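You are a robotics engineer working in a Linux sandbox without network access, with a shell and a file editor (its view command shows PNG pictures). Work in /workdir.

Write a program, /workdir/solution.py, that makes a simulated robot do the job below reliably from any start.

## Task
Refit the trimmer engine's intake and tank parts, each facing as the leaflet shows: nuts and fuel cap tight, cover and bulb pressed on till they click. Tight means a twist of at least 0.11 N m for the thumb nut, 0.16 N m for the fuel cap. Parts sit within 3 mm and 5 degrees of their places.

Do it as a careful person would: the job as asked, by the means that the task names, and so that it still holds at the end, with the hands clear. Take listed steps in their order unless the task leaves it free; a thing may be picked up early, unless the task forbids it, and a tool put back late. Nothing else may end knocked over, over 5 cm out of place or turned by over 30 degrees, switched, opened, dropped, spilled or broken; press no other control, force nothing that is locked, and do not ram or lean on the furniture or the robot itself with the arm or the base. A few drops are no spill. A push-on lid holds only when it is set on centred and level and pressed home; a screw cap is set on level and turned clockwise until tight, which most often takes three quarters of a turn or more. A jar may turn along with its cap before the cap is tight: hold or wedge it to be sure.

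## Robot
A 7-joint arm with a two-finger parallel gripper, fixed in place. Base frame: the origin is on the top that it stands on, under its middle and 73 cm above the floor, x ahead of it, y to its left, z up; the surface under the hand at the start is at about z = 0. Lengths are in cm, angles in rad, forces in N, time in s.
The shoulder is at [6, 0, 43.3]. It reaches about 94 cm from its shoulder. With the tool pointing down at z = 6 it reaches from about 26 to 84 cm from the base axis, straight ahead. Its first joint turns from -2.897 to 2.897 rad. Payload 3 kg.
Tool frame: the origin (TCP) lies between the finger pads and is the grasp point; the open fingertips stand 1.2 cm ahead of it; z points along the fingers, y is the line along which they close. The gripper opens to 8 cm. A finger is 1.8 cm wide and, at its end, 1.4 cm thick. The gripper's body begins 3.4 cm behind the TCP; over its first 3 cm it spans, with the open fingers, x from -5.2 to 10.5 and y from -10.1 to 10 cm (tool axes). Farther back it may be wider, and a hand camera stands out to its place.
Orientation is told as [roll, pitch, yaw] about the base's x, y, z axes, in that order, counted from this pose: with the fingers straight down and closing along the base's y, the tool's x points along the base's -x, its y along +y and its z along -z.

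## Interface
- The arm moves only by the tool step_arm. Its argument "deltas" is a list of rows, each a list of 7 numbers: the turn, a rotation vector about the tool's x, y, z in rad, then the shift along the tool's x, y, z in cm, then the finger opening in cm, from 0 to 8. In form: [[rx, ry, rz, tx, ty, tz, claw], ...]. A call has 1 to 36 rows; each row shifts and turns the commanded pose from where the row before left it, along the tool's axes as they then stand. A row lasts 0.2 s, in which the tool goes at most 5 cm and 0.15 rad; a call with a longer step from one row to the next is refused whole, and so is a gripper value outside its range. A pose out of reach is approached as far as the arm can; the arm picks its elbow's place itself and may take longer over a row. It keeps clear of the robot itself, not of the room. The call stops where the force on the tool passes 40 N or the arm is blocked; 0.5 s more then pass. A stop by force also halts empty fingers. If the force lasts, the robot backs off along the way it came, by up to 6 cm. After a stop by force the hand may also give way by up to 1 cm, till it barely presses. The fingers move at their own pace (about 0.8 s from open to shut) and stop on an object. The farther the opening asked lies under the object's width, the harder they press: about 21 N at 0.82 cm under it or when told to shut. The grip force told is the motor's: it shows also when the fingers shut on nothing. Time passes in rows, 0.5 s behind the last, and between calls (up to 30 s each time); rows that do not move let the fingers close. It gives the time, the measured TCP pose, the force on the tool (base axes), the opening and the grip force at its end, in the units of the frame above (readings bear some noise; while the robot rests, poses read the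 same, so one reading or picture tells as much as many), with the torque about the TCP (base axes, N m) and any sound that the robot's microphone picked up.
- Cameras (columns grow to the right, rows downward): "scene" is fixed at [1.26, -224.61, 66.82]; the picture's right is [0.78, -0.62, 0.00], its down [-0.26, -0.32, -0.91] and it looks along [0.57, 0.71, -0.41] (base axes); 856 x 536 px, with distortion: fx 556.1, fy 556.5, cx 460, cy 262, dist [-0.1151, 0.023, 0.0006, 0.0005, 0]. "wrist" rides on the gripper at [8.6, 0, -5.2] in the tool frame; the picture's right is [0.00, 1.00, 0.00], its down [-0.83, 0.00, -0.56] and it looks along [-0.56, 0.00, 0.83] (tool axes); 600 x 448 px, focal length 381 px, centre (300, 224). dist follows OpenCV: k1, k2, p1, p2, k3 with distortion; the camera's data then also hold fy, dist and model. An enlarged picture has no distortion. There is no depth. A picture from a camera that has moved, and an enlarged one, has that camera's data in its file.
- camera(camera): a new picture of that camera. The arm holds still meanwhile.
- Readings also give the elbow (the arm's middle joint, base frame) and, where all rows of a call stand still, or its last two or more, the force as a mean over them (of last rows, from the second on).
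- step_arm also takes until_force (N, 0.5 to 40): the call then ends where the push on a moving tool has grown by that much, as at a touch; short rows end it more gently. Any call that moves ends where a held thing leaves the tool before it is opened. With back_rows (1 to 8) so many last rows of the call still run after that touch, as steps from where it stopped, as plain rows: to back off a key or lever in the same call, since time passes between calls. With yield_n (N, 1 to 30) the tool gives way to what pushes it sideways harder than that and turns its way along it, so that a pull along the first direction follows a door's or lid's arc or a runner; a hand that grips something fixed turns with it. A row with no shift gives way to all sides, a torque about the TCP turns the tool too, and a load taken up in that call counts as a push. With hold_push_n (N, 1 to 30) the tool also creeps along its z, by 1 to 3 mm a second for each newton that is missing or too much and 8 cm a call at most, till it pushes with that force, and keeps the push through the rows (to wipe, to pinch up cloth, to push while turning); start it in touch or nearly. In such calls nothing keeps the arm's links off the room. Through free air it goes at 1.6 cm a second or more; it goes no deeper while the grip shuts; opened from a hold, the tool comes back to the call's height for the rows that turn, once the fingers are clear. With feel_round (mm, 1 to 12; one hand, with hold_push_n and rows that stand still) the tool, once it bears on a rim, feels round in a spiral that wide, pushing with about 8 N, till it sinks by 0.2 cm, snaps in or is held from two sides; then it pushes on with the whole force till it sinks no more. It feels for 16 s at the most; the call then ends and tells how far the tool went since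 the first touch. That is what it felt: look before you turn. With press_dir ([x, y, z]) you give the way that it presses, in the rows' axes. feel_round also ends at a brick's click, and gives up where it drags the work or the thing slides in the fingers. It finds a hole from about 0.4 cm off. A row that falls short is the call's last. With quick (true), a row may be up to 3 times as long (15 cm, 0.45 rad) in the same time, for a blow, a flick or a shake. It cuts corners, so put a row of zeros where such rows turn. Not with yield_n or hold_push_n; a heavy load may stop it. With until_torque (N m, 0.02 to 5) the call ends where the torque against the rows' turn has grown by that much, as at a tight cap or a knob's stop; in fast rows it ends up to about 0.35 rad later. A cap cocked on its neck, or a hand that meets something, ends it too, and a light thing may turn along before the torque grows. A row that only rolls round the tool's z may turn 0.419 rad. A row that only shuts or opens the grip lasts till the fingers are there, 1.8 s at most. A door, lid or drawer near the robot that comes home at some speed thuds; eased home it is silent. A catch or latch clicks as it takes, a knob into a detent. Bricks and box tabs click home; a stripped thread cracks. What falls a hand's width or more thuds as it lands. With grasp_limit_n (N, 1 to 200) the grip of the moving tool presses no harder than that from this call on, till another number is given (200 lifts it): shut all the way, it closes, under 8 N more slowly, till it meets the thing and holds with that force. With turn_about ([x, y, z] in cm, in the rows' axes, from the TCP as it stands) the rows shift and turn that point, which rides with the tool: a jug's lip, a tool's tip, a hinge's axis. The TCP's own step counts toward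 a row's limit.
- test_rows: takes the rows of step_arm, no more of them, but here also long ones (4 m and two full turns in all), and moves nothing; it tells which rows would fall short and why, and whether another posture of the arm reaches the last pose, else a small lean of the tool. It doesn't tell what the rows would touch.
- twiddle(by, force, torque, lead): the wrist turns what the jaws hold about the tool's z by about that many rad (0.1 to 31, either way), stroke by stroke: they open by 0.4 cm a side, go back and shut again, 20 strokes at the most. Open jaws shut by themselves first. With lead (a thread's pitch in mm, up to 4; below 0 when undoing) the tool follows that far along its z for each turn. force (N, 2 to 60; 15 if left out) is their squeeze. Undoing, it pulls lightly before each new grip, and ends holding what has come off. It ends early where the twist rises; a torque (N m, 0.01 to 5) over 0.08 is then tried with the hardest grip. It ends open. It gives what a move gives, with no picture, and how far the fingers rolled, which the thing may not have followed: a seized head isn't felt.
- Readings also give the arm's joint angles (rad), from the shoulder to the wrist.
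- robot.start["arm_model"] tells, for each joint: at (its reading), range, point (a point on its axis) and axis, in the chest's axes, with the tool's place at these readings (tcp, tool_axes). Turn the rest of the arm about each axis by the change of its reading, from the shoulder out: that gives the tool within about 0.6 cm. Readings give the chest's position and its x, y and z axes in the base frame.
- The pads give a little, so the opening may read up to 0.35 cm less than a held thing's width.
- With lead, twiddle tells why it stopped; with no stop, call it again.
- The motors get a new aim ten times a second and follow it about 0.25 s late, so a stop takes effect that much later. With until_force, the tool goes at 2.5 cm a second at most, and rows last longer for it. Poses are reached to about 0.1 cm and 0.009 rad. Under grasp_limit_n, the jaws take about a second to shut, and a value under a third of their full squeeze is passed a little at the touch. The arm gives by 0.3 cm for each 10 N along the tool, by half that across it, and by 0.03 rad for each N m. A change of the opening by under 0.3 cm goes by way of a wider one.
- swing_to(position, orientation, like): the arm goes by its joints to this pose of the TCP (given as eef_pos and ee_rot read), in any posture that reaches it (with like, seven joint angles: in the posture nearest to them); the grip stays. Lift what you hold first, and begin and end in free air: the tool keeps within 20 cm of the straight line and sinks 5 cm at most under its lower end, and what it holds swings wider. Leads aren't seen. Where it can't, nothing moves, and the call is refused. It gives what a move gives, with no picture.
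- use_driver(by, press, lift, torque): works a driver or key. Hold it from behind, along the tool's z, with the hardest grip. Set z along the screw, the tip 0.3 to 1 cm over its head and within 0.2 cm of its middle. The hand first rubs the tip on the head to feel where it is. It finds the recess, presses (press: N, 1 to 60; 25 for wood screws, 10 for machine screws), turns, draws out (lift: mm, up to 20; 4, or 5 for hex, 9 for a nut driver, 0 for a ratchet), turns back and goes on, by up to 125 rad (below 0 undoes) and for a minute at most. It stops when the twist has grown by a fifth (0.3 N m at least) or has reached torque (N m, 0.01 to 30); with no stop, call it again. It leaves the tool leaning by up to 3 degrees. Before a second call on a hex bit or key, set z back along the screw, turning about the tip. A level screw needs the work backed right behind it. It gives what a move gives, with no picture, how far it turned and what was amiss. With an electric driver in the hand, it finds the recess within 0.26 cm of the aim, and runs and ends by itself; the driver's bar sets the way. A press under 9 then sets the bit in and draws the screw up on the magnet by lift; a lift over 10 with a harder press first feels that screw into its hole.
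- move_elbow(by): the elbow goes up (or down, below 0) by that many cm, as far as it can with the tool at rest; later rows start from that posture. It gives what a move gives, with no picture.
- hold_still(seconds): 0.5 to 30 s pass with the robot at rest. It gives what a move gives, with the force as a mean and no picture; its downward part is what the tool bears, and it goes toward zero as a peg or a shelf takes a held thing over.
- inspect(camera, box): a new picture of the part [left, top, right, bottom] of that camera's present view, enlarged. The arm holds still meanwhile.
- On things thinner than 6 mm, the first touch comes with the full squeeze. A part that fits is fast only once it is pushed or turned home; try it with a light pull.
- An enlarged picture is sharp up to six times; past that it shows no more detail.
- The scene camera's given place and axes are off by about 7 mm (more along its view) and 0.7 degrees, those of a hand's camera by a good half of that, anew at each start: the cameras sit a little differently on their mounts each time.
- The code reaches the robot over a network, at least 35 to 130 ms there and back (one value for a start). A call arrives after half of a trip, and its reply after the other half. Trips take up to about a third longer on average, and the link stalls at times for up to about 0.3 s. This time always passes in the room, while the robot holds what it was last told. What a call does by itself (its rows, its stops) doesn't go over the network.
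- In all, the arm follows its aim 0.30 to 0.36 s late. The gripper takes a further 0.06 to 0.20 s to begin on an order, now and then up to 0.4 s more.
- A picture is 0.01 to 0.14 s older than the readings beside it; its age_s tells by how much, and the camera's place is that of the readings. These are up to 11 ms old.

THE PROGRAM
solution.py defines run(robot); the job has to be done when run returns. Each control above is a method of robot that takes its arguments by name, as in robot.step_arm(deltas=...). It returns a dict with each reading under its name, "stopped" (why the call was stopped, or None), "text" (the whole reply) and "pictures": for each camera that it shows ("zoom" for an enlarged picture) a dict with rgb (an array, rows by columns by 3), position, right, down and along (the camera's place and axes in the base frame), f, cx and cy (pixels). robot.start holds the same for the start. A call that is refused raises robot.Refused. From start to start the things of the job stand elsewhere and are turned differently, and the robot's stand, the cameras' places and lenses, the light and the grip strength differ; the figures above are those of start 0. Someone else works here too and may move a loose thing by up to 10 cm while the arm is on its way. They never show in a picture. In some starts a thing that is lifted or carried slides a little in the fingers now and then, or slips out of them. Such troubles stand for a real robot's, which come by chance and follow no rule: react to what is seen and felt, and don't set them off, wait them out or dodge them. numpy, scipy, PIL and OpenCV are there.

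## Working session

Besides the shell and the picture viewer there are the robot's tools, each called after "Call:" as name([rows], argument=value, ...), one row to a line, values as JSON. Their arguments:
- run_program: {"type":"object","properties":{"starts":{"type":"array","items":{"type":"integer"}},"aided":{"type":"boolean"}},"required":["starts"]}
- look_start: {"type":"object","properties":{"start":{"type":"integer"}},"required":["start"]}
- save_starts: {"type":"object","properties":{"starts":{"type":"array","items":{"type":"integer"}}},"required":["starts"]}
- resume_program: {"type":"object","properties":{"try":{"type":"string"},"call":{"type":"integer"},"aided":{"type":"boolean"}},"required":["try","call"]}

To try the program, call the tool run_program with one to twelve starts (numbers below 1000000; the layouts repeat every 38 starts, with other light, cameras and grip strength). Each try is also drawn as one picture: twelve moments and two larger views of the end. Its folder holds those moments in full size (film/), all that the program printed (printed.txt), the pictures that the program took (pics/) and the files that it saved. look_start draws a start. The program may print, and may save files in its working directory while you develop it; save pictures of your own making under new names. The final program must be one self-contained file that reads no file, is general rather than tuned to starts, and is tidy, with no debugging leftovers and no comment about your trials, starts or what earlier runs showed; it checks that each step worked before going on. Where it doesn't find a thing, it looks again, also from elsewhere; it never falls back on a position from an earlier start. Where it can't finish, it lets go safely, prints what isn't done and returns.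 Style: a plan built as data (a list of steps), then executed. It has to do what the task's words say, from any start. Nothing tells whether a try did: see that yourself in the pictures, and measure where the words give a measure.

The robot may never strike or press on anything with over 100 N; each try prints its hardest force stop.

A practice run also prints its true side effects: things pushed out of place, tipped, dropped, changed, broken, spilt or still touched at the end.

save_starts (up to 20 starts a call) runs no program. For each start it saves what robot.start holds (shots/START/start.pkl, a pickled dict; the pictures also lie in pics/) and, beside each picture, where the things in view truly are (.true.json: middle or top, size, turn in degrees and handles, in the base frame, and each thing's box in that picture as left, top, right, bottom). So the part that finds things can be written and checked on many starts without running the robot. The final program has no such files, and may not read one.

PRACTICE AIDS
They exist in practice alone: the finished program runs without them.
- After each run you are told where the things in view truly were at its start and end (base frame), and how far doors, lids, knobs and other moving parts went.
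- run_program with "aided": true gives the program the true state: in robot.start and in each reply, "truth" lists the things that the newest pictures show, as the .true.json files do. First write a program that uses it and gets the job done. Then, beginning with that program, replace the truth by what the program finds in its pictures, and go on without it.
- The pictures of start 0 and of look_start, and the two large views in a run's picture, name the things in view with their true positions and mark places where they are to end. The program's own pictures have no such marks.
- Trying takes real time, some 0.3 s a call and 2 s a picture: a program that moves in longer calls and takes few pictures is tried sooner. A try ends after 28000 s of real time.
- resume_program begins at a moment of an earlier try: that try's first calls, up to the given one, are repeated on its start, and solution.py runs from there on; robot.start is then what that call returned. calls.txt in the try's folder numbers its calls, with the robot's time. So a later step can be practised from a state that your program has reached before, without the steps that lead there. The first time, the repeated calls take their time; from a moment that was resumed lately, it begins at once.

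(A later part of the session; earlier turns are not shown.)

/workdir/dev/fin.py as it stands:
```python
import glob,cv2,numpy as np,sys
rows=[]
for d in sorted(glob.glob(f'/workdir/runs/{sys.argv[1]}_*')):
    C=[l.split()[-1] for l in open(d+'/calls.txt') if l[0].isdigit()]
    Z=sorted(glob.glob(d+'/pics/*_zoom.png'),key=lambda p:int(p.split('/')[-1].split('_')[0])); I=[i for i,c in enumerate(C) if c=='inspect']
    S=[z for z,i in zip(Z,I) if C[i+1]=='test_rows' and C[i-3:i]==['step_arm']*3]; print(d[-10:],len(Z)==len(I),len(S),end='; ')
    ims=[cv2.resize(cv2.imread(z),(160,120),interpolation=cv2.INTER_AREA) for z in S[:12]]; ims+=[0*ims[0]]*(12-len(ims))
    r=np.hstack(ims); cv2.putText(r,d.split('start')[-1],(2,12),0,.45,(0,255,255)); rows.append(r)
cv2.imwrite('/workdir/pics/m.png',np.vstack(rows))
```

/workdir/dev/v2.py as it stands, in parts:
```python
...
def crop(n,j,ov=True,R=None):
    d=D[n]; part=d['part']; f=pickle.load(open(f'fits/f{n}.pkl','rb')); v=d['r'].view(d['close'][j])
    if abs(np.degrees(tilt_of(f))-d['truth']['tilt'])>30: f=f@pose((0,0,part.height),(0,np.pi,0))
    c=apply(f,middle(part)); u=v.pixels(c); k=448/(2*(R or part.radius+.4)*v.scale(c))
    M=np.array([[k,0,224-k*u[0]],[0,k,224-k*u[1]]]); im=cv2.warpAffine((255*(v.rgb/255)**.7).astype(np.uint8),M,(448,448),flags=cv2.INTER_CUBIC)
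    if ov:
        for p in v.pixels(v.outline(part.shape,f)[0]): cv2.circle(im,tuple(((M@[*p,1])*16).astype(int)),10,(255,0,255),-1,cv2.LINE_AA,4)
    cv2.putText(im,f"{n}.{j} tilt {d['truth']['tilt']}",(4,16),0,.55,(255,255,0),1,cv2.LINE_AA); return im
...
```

View /workdir/pics/m.png

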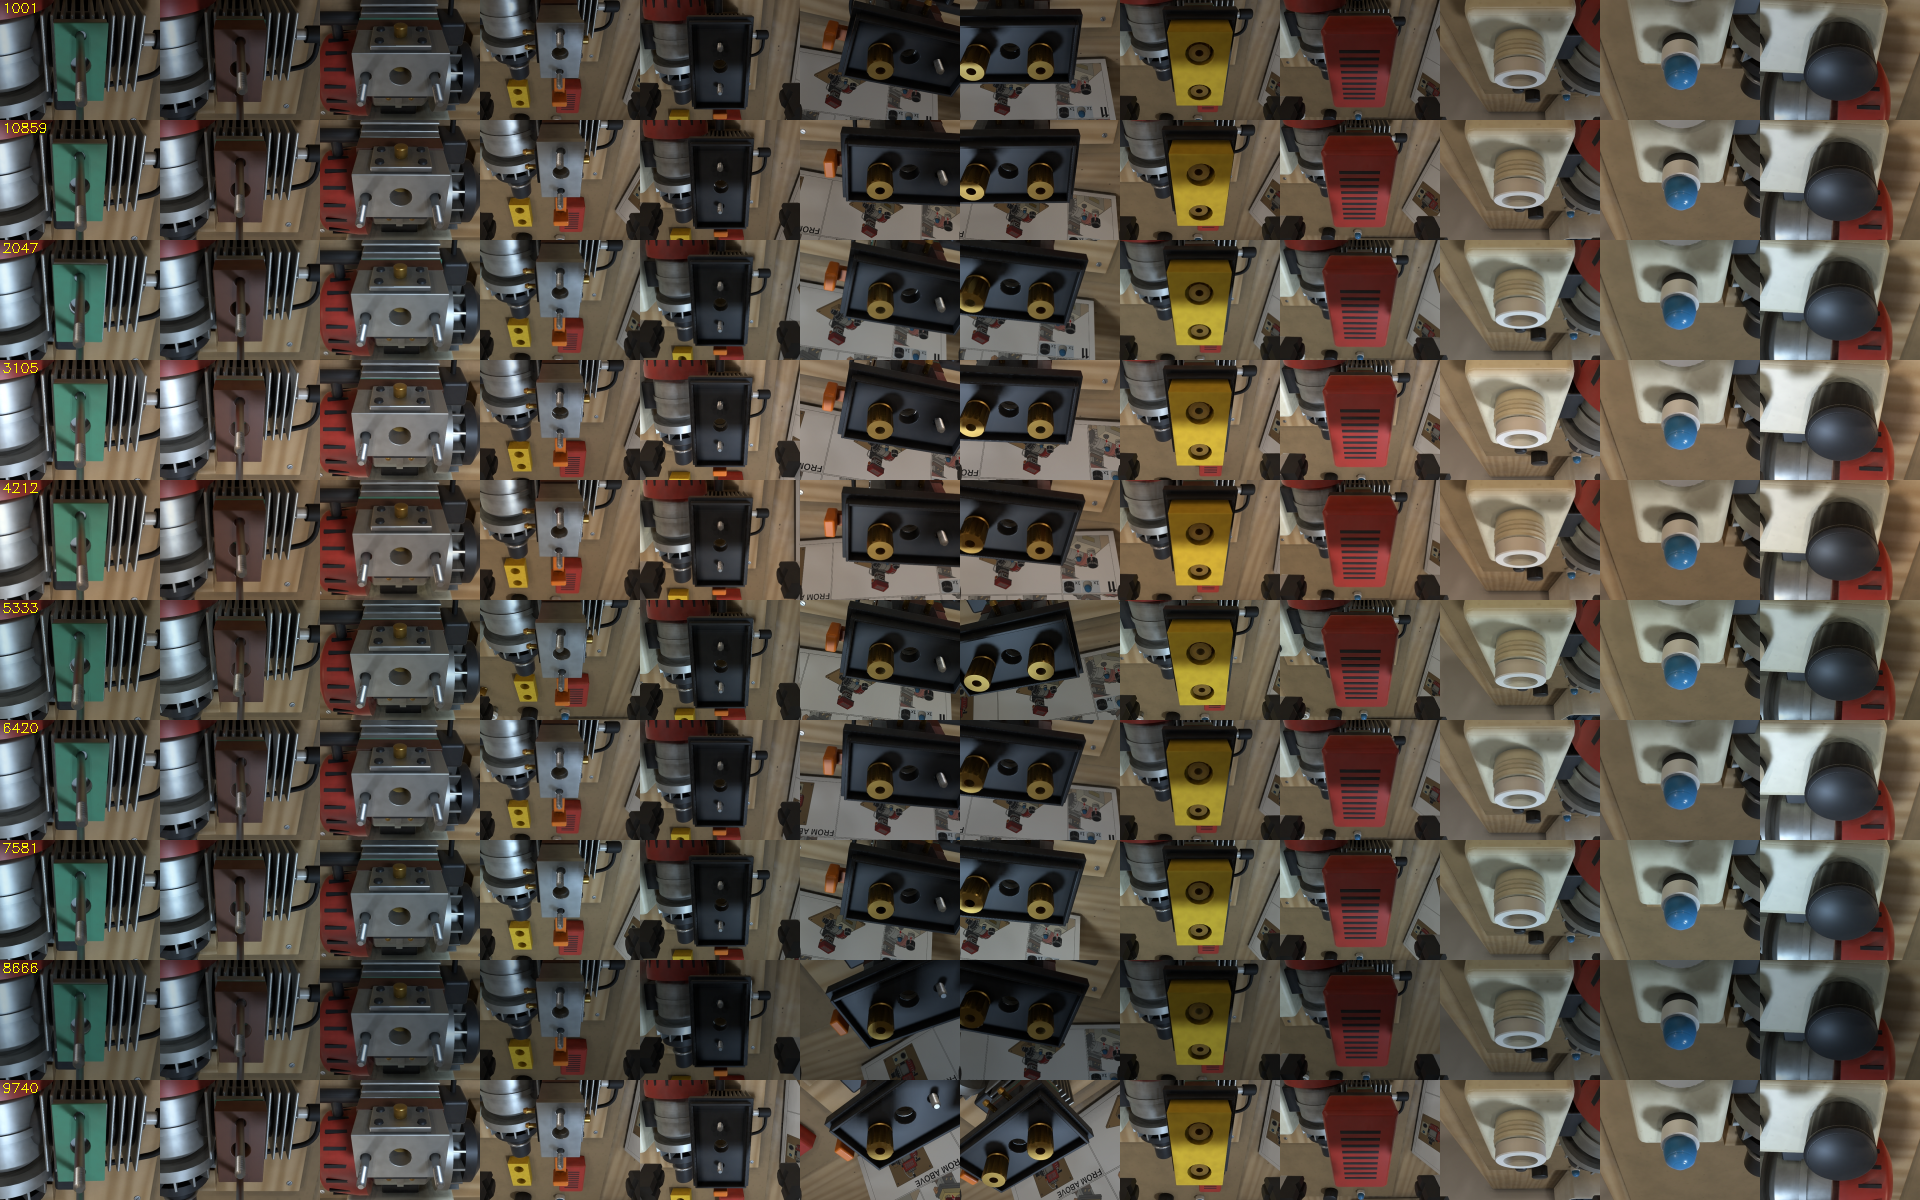

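Call:
run_program(starts=[19000,22801,26603,30405,34207,38009,41810,45621,49423,53225])

```text
start 19000: the program ran to its end; ended at 1142 s after 672 calls; force stops 0; side effects: none; picture: runs/041_start19000/film.png
truly, at the start (base frame, cm): intake gasket middle [38.0, -15.0, 3.1], turned 45.0 degrees; spacer block middle [37.5, 0.0, 2.0], turned 45.0 degrees; carburettor middle [29.2, -7.9, 2.6], turned 45.0 degrees; choke plate middle [44.2, -8.8, 3.8], turned 45.0 degrees; air box middle [25.5, 4.2, 1.9], turned 45.0 degrees; air filter middle [68.9, 30.8, 2.2], turned 45.0 degrees; fuel strainer middle [83.4, 30.4, 2.5], turned 45.0 degrees; thumb nut middle [73.2, 20.2, 2.1], turned 45.0 degrees; thumb nut middle [77.4, 24.4, 2.1], turned 45.0 degrees; filter cover middle [61.5, 38.9, 2.6], turned 45.0 degrees; fuel cap middle [77.8, 38.2, 2.7], turned 45.0 degrees; primer bulb middle [71.1, 44.9, 2.6], turned 45.0 degrees; leaflet middle [35.4, 44.0, 13.3], turned 52.0 degrees; trimmer engine middle [50.4, 16.8, 9.5], turned 45.0 degrees; brown work board middle [50.9, 15.6, 1.5], turned 45.0 degrees
truly, at the end (base frame, cm): spacer block middle [46.1, 20.3, 12.0], turned 45.0 degrees; carburettor middle [46.3, 20.2, 14.1], turned 45.0 degrees; air box middle [46.2, 20.4, 16.7], turned 44.0 degrees; filter cover middle [46.2, 20.4, 18.3], turned 44.0 degrees; fuel cap middle [54.2, 8.2, 11.1], turned 50.0 degrees; primer bulb middle [58.8, 12.7, 11.4], turned 60.0 degrees; trimmer engine middle [50.3, 16.8, 9.5], turned 45.0 degrees; brown work board middle [50.9, 15.6, 1.5], turned 45.0 degrees; leaflet middle [35.4, 44.0, 13.3], turned 52.0 degrees
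truly, parts that move: white mailer left front ear turns from 90 (shut) to 0 (open) degrees: -0 at the start, -0 to -0 on the way, -0 at the end; white mailer front wall turns from 90 (shut) to 0 (open) degrees: 0 at the start, 0 to 0 on the way, 0 at the end; white mailer left inner wall turns from 90 (shut) to 0 (open) degrees: -0 at the start, -0 to -0 on the way, -0 at the end
carburettor: a move was cut short (stopped in row 7: the held thing left the tool; the commanded pose is now the measured one)
thumb nut: tight at 0.15 N m
thumb nut: tight at 0.16 N m
filter cover: clicked
primer bulb: clicked
fuel cap: tight at 0.26 N m
All parts are fitted.

start 22801: the program ran to its end; ended at 1077 s after 638 calls; force stops 0; side effects: none; picture: runs/041_start22801/film.png
truly, at the start (base frame, cm): intake gasket middle [38.0, -15.0, 3.1], turned 45.0 degrees; spacer block middle [37.5, 0.0, 2.0], turned 45.0 degrees; carburettor middle [29.2, -7.9, 2.6], turned 45.0 degrees; choke plate middle [44.2, -8.8, 3.8], turned 45.0 degrees; air box middle [25.5, 4.2, 1.9], turned 45.0 degrees; air filter middle [68.9, 30.8, 2.2], turned 45.0 degrees; fuel strainer middle [83.4, 30.4, 2.5], turned 45.0 degrees; thumb nut middle [73.2, 20.2, 2.1], turned 45.0 degrees; thumb nut middle [77.4, 24.4, 2.1], turned 45.0 degrees; filter cover middle [61.5, 38.9, 2.6], turned 45.0 degrees; fuel cap middle [77.8, 38.2, 2.7], turned 45.0 degrees; primer bulb middle [71.1, 44.9, 2.6], turned 45.0 degrees; leaflet middle [33.2, 44.1, 13.3], turned 47.0 degrees; trimmer engine middle [50.4, 16.8, 9.5], turned 45.0 degrees
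truly, at the end (base frame, cm): spacer block middle [46.2, 20.3, 12.0], turned 45.0 degrees; carburettor middle [46.3, 20.1, 14.1], turned 45.0 degrees; air box middle [46.2, 20.4, 16.7], turned 45.0 degrees; filter cover middle [46.2, 20.4, 18.2], turned 45.0 degrees; fuel cap middle [54.3, 8.2, 11.1], turned 49.0 degrees; primer bulb middle [58.8, 12.7, 11.4], turned 60.0 degrees; trimmer engine middle [50.4, 16.8, 9.5], turned 45.0 degrees; brown work board middle [50.9, 15.6, 1.5], turned 45.0 degrees; leaflet middle [33.2, 44.1, 13.3], turned 47.0 degrees
truly, parts that move: white mailer front wall turns from 90 (shut) to 0 (open) degrees: 0 at the start, 0 to 0 on the way, 0 at the end
spacer block: it is not where it was last seen
thumb nut: tight at 0.19 N m
thumb nut: tight at 0.18 N m
filter cover: clicked
primer bulb: clicked
fuel cap: tight at 0.31 N m
All parts are fitted.

start 26603: the program ran to its end; ended at 1073 s after 560 calls; force stops 0; side effects: none; picture: runs/041_start26603/film.png
truly, at the start (base frame, cm): intake gasket middle [38.0, -15.0, 3.1], turned 45.0 degrees; spacer block middle [37.5, 0.0, 2.0], turned 45.0 degrees; carburettor middle [29.2, -7.9, 2.6], turned 45.0 degrees; choke plate middle [44.2, -8.8, 3.8], turned 45.0 degrees; air box middle [25.5, 4.2, 1.9], turned 45.0 degrees; air filter middle [68.9, 30.8, 2.2], turned 45.0 degrees; fuel strainer middle [83.4, 30.4, 2.5], turned 45.0 degrees; thumb nut middle [73.2, 20.2, 2.1], turned 45.0 degrees; thumb nut middle [77.4, 24.4, 2.1], turned 45.0 degrees; filter cover middle [61.5, 38.9, 2.6], turned 45.0 degrees; fuel cap middle [77.8, 38.2, 2.7], turned 45.0 degrees; primer bulb middle [71.1, 44.9, 2.6], turned 45.0 degrees; leaflet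 middle [31.7, 41.2, 13.3], turned 43.0 degrees; trimmer engine middle [50.4, 16.8, 9.5], turned 45.0 degrees; brown work board middle [50.9, 15.6, 1.5], turned 45.0 degrees
truly, at the end (base frame, cm): spacer block middle [46.2, 20.4, 12.0], turned 44.0 degrees; carburettor middle [46.3, 20.2, 14.1], turned 44.0 degrees; air box middle [46.2, 20.4, 16.7], turned 44.0 degrees; filter cover middle [46.2, 20.4, 18.3], turned 44.0 degrees; fuel cap middle [54.2, 8.2, 11.1], turned 49.0 degrees; primer bulb middle [58.8, 12.7, 11.4], turned 60.0 degrees; trimmer engine middle [50.4, 16.8, 9.5], turned 45.0 degrees; brown work board middle [50.9, 15.6, 1.5], turned 45.0 degrees; leaflet middle [31.7, 41.2, 13.3], turned 43.0 degrees
thumb nut: tight at 0.18 N m
thumb nut: tight at 0.19 N m
filter cover: clicked
primer bulb: clicked
fuel cap: tight at 0.28 N m
All parts are fitted.

start 30405: the program ran to its end; ended at 1048 s after 549 calls; force stops 0; side effects: none; picture: runs/041_start30405/film.png
truly, at the start (base frame, cm): intake gasket middle [38.0, -15.0, 3.1], turned 45.0 degrees; spacer block middle [37.5, 0.0, 2.0], turned 45.0 degrees; carburettor middle [29.2, -7.9, 2.6], turned 45.0 degrees; choke plate middle [44.2, -8.8, 3.8], turned 45.0 degrees; air box middle [25.5, 4.2, 1.9], turned 45.0 degrees; air filter middle [68.9, 30.8, 2.2], turned 45.0 degrees; fuel strainer middle [83.4, 30.4, 2.5], turned 45.0 degrees; thumb nut middle [73.2, 20.2, 2.1], turned 45.0 degrees; thumb nut middle [77.4, 24.4, 2.1], turned 45.0 degrees; filter cover middle [61.5, 38.9, 2.6], turned 45.0 degrees; fuel cap middle [77.8, 38.2, 2.7], turned 45.0 degrees; primer bulb middle [71.1, 44.9, 2.6], turned 45.0 degrees; trimmer engine middle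 [50.4, 16.8, 9.5], turned 45.0 degrees; brown work board middle [50.9, 15.6, 1.5], turned 45.0 degrees; leaflet middle [24.0, 41.0, 13.3], turned 20.0 degrees
truly, at the end (base frame, cm): spacer block middle [46.2, 20.3, 12.0], turned 45.0 degrees; carburettor middle [46.3, 20.2, 14.1], turned 45.0 degrees; choke plate middle [47.1, 21.3, 16.3], turned 45.0 degrees; air box middle [46.2, 20.4, 16.7], turned 45.0 degrees; filter cover middle [46.2, 20.4, 18.3], turned 45.0 degrees; fuel cap middle [54.3, 8.2, 11.1], turned 50.0 degrees; primer bulb middle [58.8, 12.7, 11.4], turned 60.0 degrees; trimmer engine middle [50.4, 16.8, 9.5], turned 45.0 degrees; brown work board middle [50.9, 15.6, 1.5], turned 45.0 degrees
truly, parts that move: white mailer left front ear turns from 90 (shut) to 0 (open) degrees: -0 at the start, -0 to -0 on the way, -0 at the end; white mailer front wall turns from 90 (shut) to 0 (open) degrees: 0 at the start, 0 to 0 on the way, 0 at the end
thumb nut: tight at 0.18 N m
thumb nut: tight at 0.18 N m
filter cover: clicked
primer bulb: clicked
fuel cap: tight at 0.27 N m
All parts are fitted.

start 34207: the program ran to its end; ended at 1122 s after 669 calls; force stops 0; side effects: none; picture: runs/041_start34207/film.png
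truly, at the start (base frame, cm): intake gasket middle [38.0, -15.0, 3.1], turned 45.0 degrees; spacer block middle [37.5, 0.0, 2.0], turned 45.0 degrees; carburettor middle [29.2, -7.9, 2.6], turned 45.0 degrees; choke plate middle [44.2, -8.8, 3.8], turned 45.0 degrees; air box middle [25.5, 4.2, 1.9], turned 45.0 degrees; air filter middle [68.9, 30.8, 2.2], turned 45.0 degrees; fuel strainer middle [83.4, 30.4, 2.5], turned 45.0 degrees; thumb nut middle [73.2, 20.2, 2.1], turned 45.0 degrees; thumb nut middle [77.4, 24.4, 2.1], turned 45.0 degrees; filter cover middle [61.5, 38.9, 2.6], turned 45.0 degrees; fuel cap middle [77.8, 38.2, 2.7], turned 45.0 degrees; primer bulb middle [71.1, 44.9, 2.6], turned 45.0 degrees; trimmer engine middle [50.4, 16.8, 9.5], turned 45.0 degrees; brown work board middle [50.9, 15.6, 1.5], turned 45.0 degrees
truly, at the end (base frame, cm): spacer block middle [46.1, 20.3, 12.0], turned 45.0 degrees; carburettor middle [46.3, 20.2, 14.1], turned 45.0 degrees; air box middle [46.1, 20.3, 16.7], turned 44.0 degrees; filter cover middle [46.1, 20.3, 18.3], turned 44.0 degrees; fuel cap middle [54.2, 8.2, 11.1], turned 50.0 degrees; primer bulb middle [58.7, 12.7, 11.4], turned 35.0 degrees; trimmer engine middle [50.3, 16.8, 9.5], turned 45.0 degrees; brown work board middle [50.9, 15.6, 1.5], turned 45.0 degrees; leaflet middle [27.8, 38.7, 13.3], turned 56.0 degrees
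truly, parts that move: white mailer left front ear turns from 90 (shut) to 0 (open) degrees: -0 at the start, -0 to -0 on the way, -0 at the end; white mailer front wall turns from 90 (shut) to 0 (open) degrees: 0 at the start, 0 to 0 on the way, 0 at the end; white mailer left inner wall turns from 90 (shut) to 0 (open) degrees: -0 at the start, -0 to -0 on the way, -0 at the end
air box: a move was cut short (stopped in row 8: the held thing left the tool; the commanded pose is now the measured one)
thumb nut: tight at 0.16 N m
thumb nut: tight at 0.19 N m
filter cover: clicked
primer bulb: clicked
fuel cap: tight at 0.29 N m
All parts are fitted.

start 38009: the program ran to its end; ended at 987 s after 538 calls; force stops 0; side effects: none; picture: runs/041_start38009/film.png
truly, at the start (base frame, cm): intake gasket middle [38.0, -15.0, 3.1], turned 45.0 degrees; spacer block middle [37.5, 0.0, 2.0], turned 45.0 degrees; carburettor middle [29.2, -7.9, 2.6], turned 45.0 degrees; choke plate middle [44.2, -8.8, 3.8], turned 45.0 degrees; air box middle [25.5, 4.2, 1.9], turned 45.0 degrees; air filter middle [68.9, 30.8, 2.2], turned 45.0 degrees; fuel strainer middle [83.4, 30.4, 2.5], turned 45.0 degrees; thumb nut middle [73.2, 20.2, 2.1], turned 45.0 degrees; thumb nut middle [77.4, 24.4, 2.1], turned 45.0 degrees; filter cover middle [61.5, 38.9, 2.6], turned 45.0 degrees; fuel cap middle [77.8, 38.2, 2.7], turned 45.0 degrees; primer bulb middle [71.1, 44.9, 2.6], turned 45.0 degrees; trimmer engine middle [50.4, 16.8, 9.5], turned 45.0 degrees; brown work board middle [50.9, 15.6, 1.5], turned 45.0 degrees
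truly, at the end (base frame, cm): spacer block middle [46.1, 20.2, 12.0], turned 45.0 degrees; carburettor middle [46.3, 20.1, 14.1], turned 44.0 degrees; air box middle [46.1, 20.3, 16.7], turned 45.0 degrees; filter cover middle [46.1, 20.3, 18.2], turned 45.0 degrees; fuel cap middle [54.2, 8.1, 11.1], turned 50.0 degrees; primer bulb middle [58.7, 12.6, 11.4], turned 59.0 degrees; trimmer engine middle [50.3, 16.7, 9.5], turned 45.0 degrees; brown work board middle [50.9, 15.6, 1.5], turned 45.0 degrees; leaflet middle [37.5, 46.9, 13.3], turned 45.0 degrees
thumb nut: tight at 0.19 N m
thumb nut: tight at 0.19 N m
filter cover: clicked
primer bulb: clicked
fuel cap: tight at 0.28 N m
All parts are fitted.

start 41810: the program ran to its end; ended at 979 s after 544 calls; force stops 0; side effects: none; picture: runs/041_start41810/film.png
truly, at the start (base frame, cm): intake gasket middle [38.0, -15.0, 3.1], turned 45.0 degrees; spacer block middle [37.5, 0.0, 2.0], turned 45.0 degrees; carburettor middle [29.2, -7.9, 2.6], turned 45.0 degrees; choke plate middle [44.2, -8.8, 3.8], turned 45.0 degrees; air box middle [25.5, 4.2, 1.9], turned 45.0 degrees; air filter middle [68.9, 30.8, 2.2], turned 45.0 degrees; fuel strainer middle [83.4, 30.4, 2.5], turned 45.0 degrees; thumb nut middle [73.2, 20.2, 2.1], turned 45.0 degrees; thumb nut middle [77.4, 24.4, 2.1], turned 45.0 degrees; filter cover middle [61.5, 38.9, 2.6], turned 45.0 degrees; fuel cap middle [77.8, 38.2, 2.7], turned 45.0 degrees; primer bulb middle [71.1, 44.9, 2.6], turned 45.0 degrees; leaflet middle [23.6, 40.6, 13.3], turned 23.0 degrees; trimmer engine middle [50.4, 16.8, 9.5], turned 45.0 degrees
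truly, at the end (base frame, cm): spacer block middle [46.2, 20.3, 12.0], turned 44.0 degrees; carburettor middle [46.3, 20.2, 14.1], turned 44.0 degrees; air box middle [46.2, 20.4, 16.7], turned 44.0 degrees; filter cover middle [46.2, 20.4, 18.3], turned 44.0 degrees; fuel cap middle [54.3, 8.2, 11.1], turned 48.0 degrees; primer bulb middle [58.8, 12.7, 11.4], turned 60.0 degrees; trimmer engine middle [50.4, 16.8, 9.5], turned 45.0 degrees; brown work board middle [50.9, 15.6, 1.5], turned 45.0 degrees
truly, parts that move: white mailer left front ear turns from 90 (shut) to 0 (open) degrees: -0 at the start, -0 to -0 on the way, -0 at the end; white mailer front wall turns from 90 (shut) to 0 (open) degrees: 0 at the start, 0 to 0 on the way, 0 at the end
thumb nut: tight at 0.20 N m
thumb nut: tight at 0.20 N m
filter cover: clicked
primer bulb: clicked
fuel cap: tight at 0.27 N m
All parts are fitted.

start 45621: the program ran to its end; ended at 1034 s after 596 calls; force stops 0; side effects: none; picture: runs/041_start45621/film.png
truly, at the start (base frame, cm): intake gasket middle [38.0, -15.0, 3.1], turned 45.0 degrees; spacer block middle [37.5, 0.0, 2.0], turned 45.0 degrees; carburettor middle [29.2, -7.9, 2.6], turned 45.0 degrees; choke plate middle [44.2, -8.8, 3.8], turned 45.0 degrees; air box middle [25.5, 4.2, 1.9], turned 45.0 degrees; air filter middle [68.9, 30.8, 2.2], turned 45.0 degrees; fuel strainer middle [83.4, 30.4, 2.5], turned 45.0 degrees; thumb nut middle [73.2, 20.2, 2.1], turned 45.0 degrees; filter cover middle [61.5, 38.9, 2.6], turned 45.0 degrees; fuel cap middle [77.8, 38.2, 2.7], turned 45.0 degrees; primer bulb middle [71.1, 44.9, 2.6], turned 45.0 degrees
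truly, at the end (base frame, cm): spacer block middle [46.1, 20.3, 12.0], turned 45.0 degrees; carburettor middle [46.3, 20.2, 14.1], turned 44.0 degrees; air box middle [46.1, 20.3, 16.7], turned 44.0 degrees; filter cover middle [46.1, 20.3, 18.3], turned 44.0 degrees; fuel cap middle [54.3, 8.2, 11.1], turned 50.0 degrees; primer bulb middle [58.8, 12.7, 11.4], turned 60.0 degrees; trimmer engine middle [50.4, 16.8, 9.5], turned 45.0 degrees; brown work board middle [50.9, 15.6, 1.5], turned 45.0 degrees; leaflet middle [29.5, 37.8, 13.3], turned 50.0 degrees
thumb nut: tight at 0.14 N m
thumb nut: tight at 0.15 N m
filter cover: clicked
primer bulb: clicked
fuel cap: tight at 0.26 N m
All parts are fitted.

start 49423: the program ran to its end; ended at 1139 s after 653 calls; force stops 0; side effects: none; picture: runs/041_start49423/film.png
truly, at the start (base frame, cm): intake gasket middle [38.0, -15.0, 3.1], turned 45.0 degrees; spacer block middle [37.5, 0.0, 2.0], turned 45.0 degrees; carburettor middle [29.2, -7.9, 2.6], turned 45.0 degrees; choke plate middle [44.2, -8.8, 3.8], turned 45.0 degrees; air box middle [25.5, 4.2, 1.9], turned 45.0 degrees; air filter middle [68.9, 30.8, 2.2], turned 45.0 degrees; fuel strainer middle [83.4, 30.4, 2.5], turned 45.0 degrees; thumb nut middle [73.2, 20.2, 2.1], turned 45.0 degrees; thumb nut middle [77.4, 24.4, 2.1], turned 45.0 degrees; fuel cap middle [77.8, 38.2, 2.7], turned 45.0 degrees; trimmer engine middle [50.4, 16.8, 9.5], turned 45.0 degrees
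truly, at the end (base frame, cm): spacer block middle [46.1, 20.3, 12.0], turned 44.0 degrees; carburettor middle [46.3, 20.1, 14.1], turned 44.0 degrees; air box middle [46.1, 20.3, 16.7], turned 44.0 degrees; filter cover middle [46.1, 20.3, 18.3], turned 44.0 degrees; fuel cap middle [54.2, 8.1, 11.1], turned 50.0 degrees; primer bulb middle [58.8, 12.7, 11.4], turned 59.0 degrees; trimmer engine middle [50.3, 16.8, 9.5], turned 45.0 degrees; brown work board middle [50.9, 15.6, 1.5], turned 45.0 degrees; leaflet middle [28.9, 40.8, 13.3], turned 54.0 degrees
truly, parts that move: white mailer left front ear turns from 90 (shut) to 0 (open) degrees: -0 at the start, -0 to -0 on the way, -0 at the end; white mailer front wall turns from 90 (shut) to 0 (open) degrees: 0 at the start, 0 to 0 on the way, 0 at the end
thumb nut: tight at 0.14 N m
thumb nut: it is not where it was last seen
thumb nut: tight at 0.14 N m
filter cover: clicked
primer bulb: clicked
fuel cap: tight at 0.27 N m
All parts are fitted.

start 53225: the program ran to its end; ended at 999 s after 554 calls; force stops 0; side effects: none; picture: runs/041_start53225/film.png
truly, at the start (base frame, cm): intake gasket middle [38.0, -15.0, 3.1], turned 45.0 degrees; spacer block middle [37.5, 0.0, 2.0], turned 45.0 degrees; carburettor middle [29.2, -7.9, 2.6], turned 45.0 degrees; choke plate middle [44.2, -8.8, 3.8], turned 45.0 degrees; air box middle [25.5, 4.2, 1.9], turned 45.0 degrees; air filter middle [68.9, 30.8, 2.2], turned 45.0 degrees; fuel strainer middle [83.4, 30.4, 2.5], turned 45.0 degrees; thumb nut middle [73.2, 20.2, 2.1], turned 45.0 degrees; thumb nut middle [77.4, 24.4, 2.1], turned 45.0 degrees; filter cover middle [61.5, 38.9, 2.6], turned 45.0 degrees; fuel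 cap middle [77.8, 38.2, 2.7], turned 45.0 degrees; primer bulb middle [71.1, 44.9, 2.6], turned 45.0 degrees; leaflet middle [31.9, 41.9, 13.3], turned 39.0 degrees; trimmer engine middle [50.4, 16.8, 9.5], turned 45.0 degrees
truly, at the end (base frame, cm): spacer block middle [46.1, 20.3, 12.0], turned 45.0 degrees; carburettor middle [46.3, 20.1, 14.1], turned 44.0 degrees; air box middle [46.1, 20.3, 16.7], turned 44.0 degrees; filter cover middle [46.1, 20.3, 18.2], turned 45.0 degrees; fuel cap middle [54.3, 8.2, 11.1], turned 49.0 degrees; primer bulb middle [58.8, 12.7, 11.4], turned 60.0 degrees; trimmer engine middle [50.4, 16.8, 9.5], turned 45.0 degrees; brown work board middle [50.9, 15.6, 1.5], turned 45.0 degrees; leaflet middle [31.9, 41.9, 13.3], turned 39.0 degrees
thumb nut: tight at 0.21 N m
thumb nut: tight at 0.19 N m
filter cover: clicked
primer bulb: clicked
fuel cap: tight at 0.28 N m
All parts are fitted.
```

```bash
cd /workdir && md5sum solution.py && python3 dev/fin.py 041 && ls -la pics/m.png
```

```text
5a3c1592e80bfa849a4814b4c9ddaa84  solution.py
start19000 True 12; start22801 True 12; start26603 True 12; start30405 True 12; start34207 True 12; start38009 True 12; start41810 True 12; start45621 True 12; start49423 True 12; start53225 True 12; -rw-r--r-- 1 agent agent 3758127 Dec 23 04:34 pics/m.png
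```

View /workdir/pics/m.png

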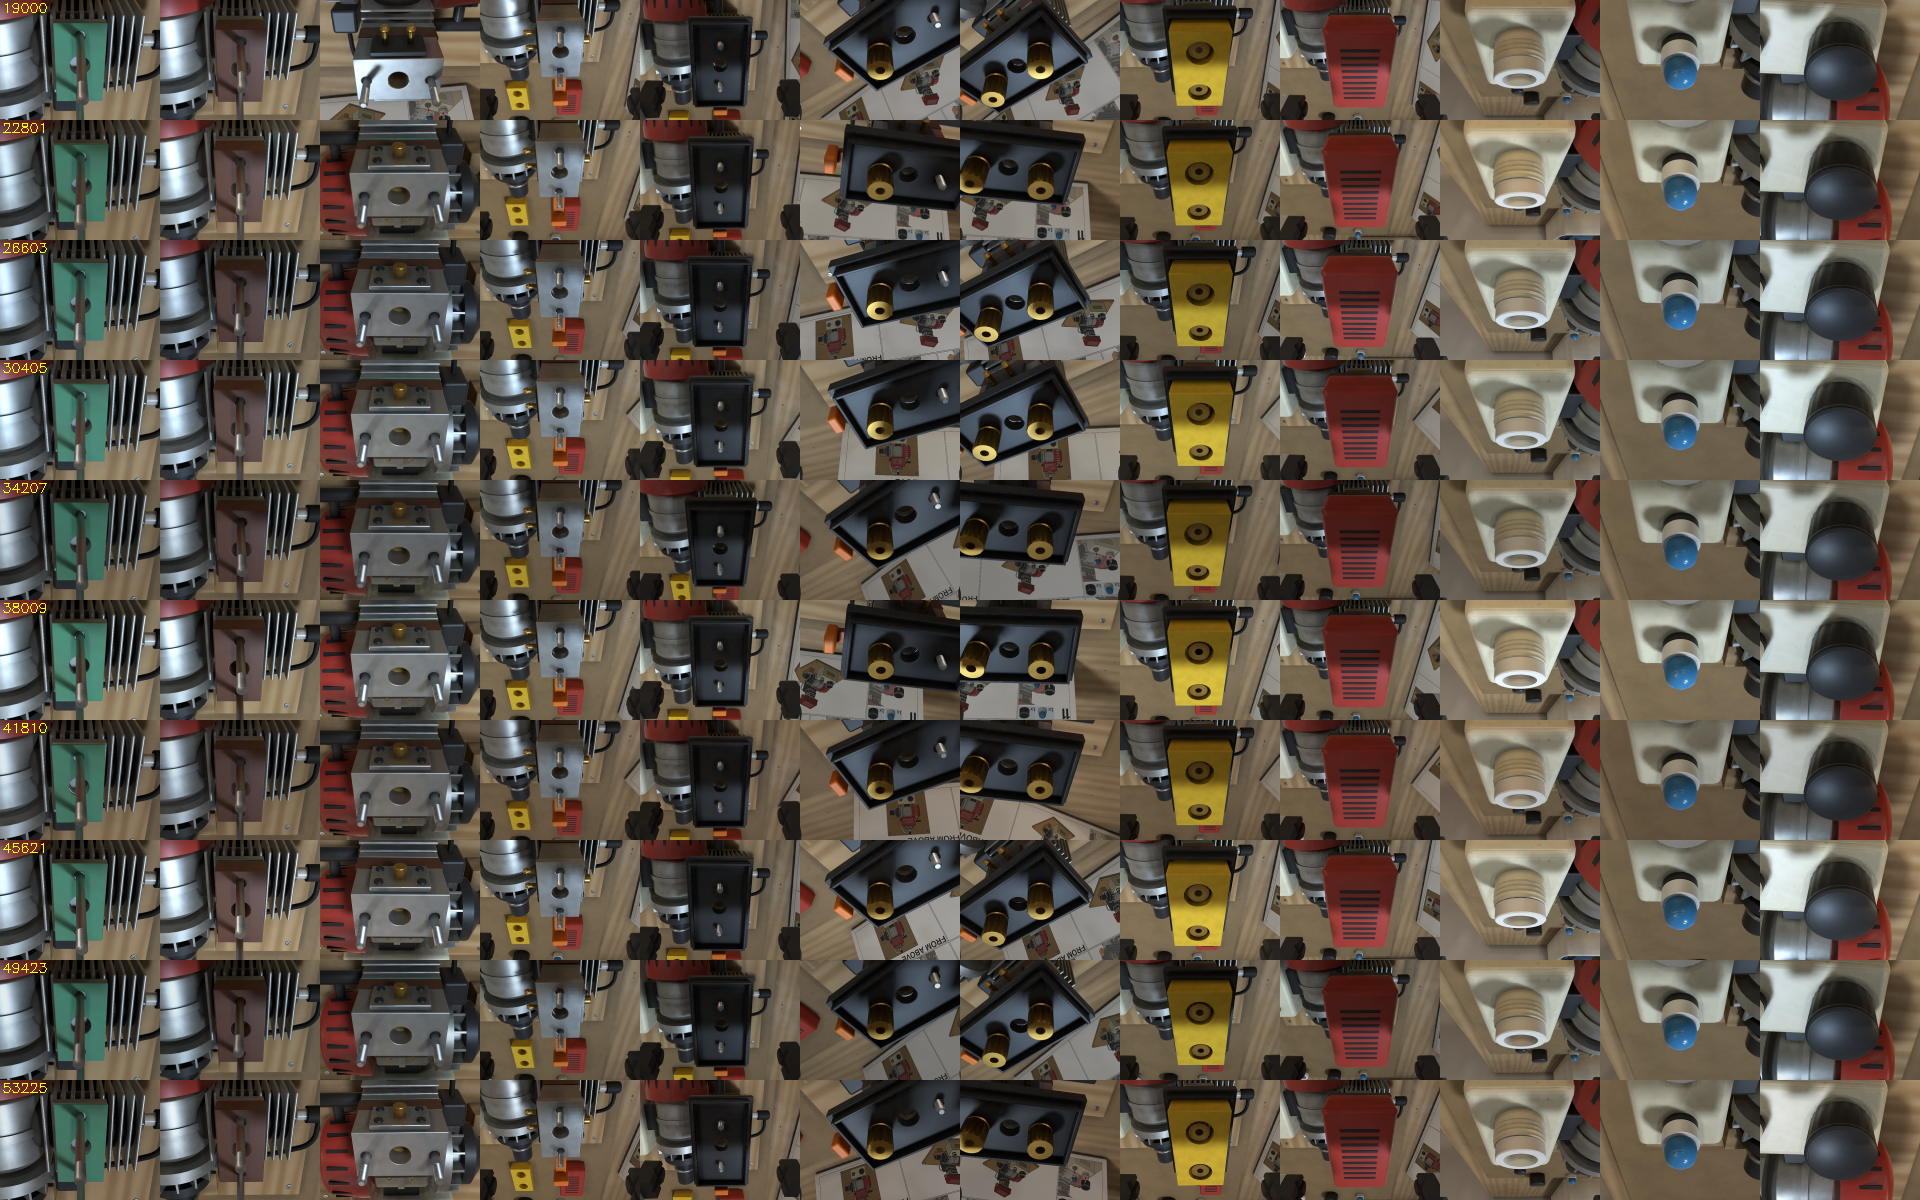

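```bash
cd /workdir && python3 -c "
from PIL import Image
m=Image.open('pics/m.png')
o=Image.new('RGB',(1920,480))
for i in range(3):
    o.paste(m.crop((480,120*i,640,120*i+120)).resize((640,480),Image.LANCZOS),(640*i,0))
o.save('pics/carb_facing.png')
"
```

```text
(no output)
```

View /workdir/pics/carb_facing.png

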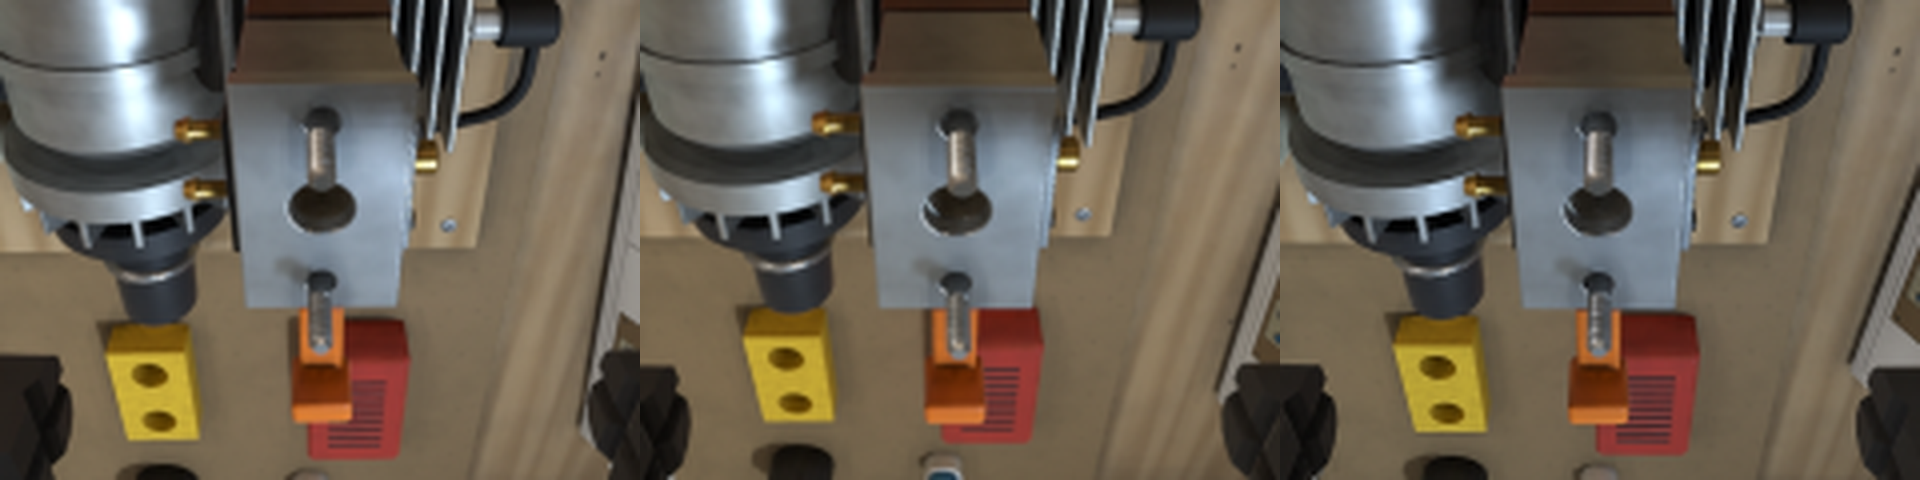

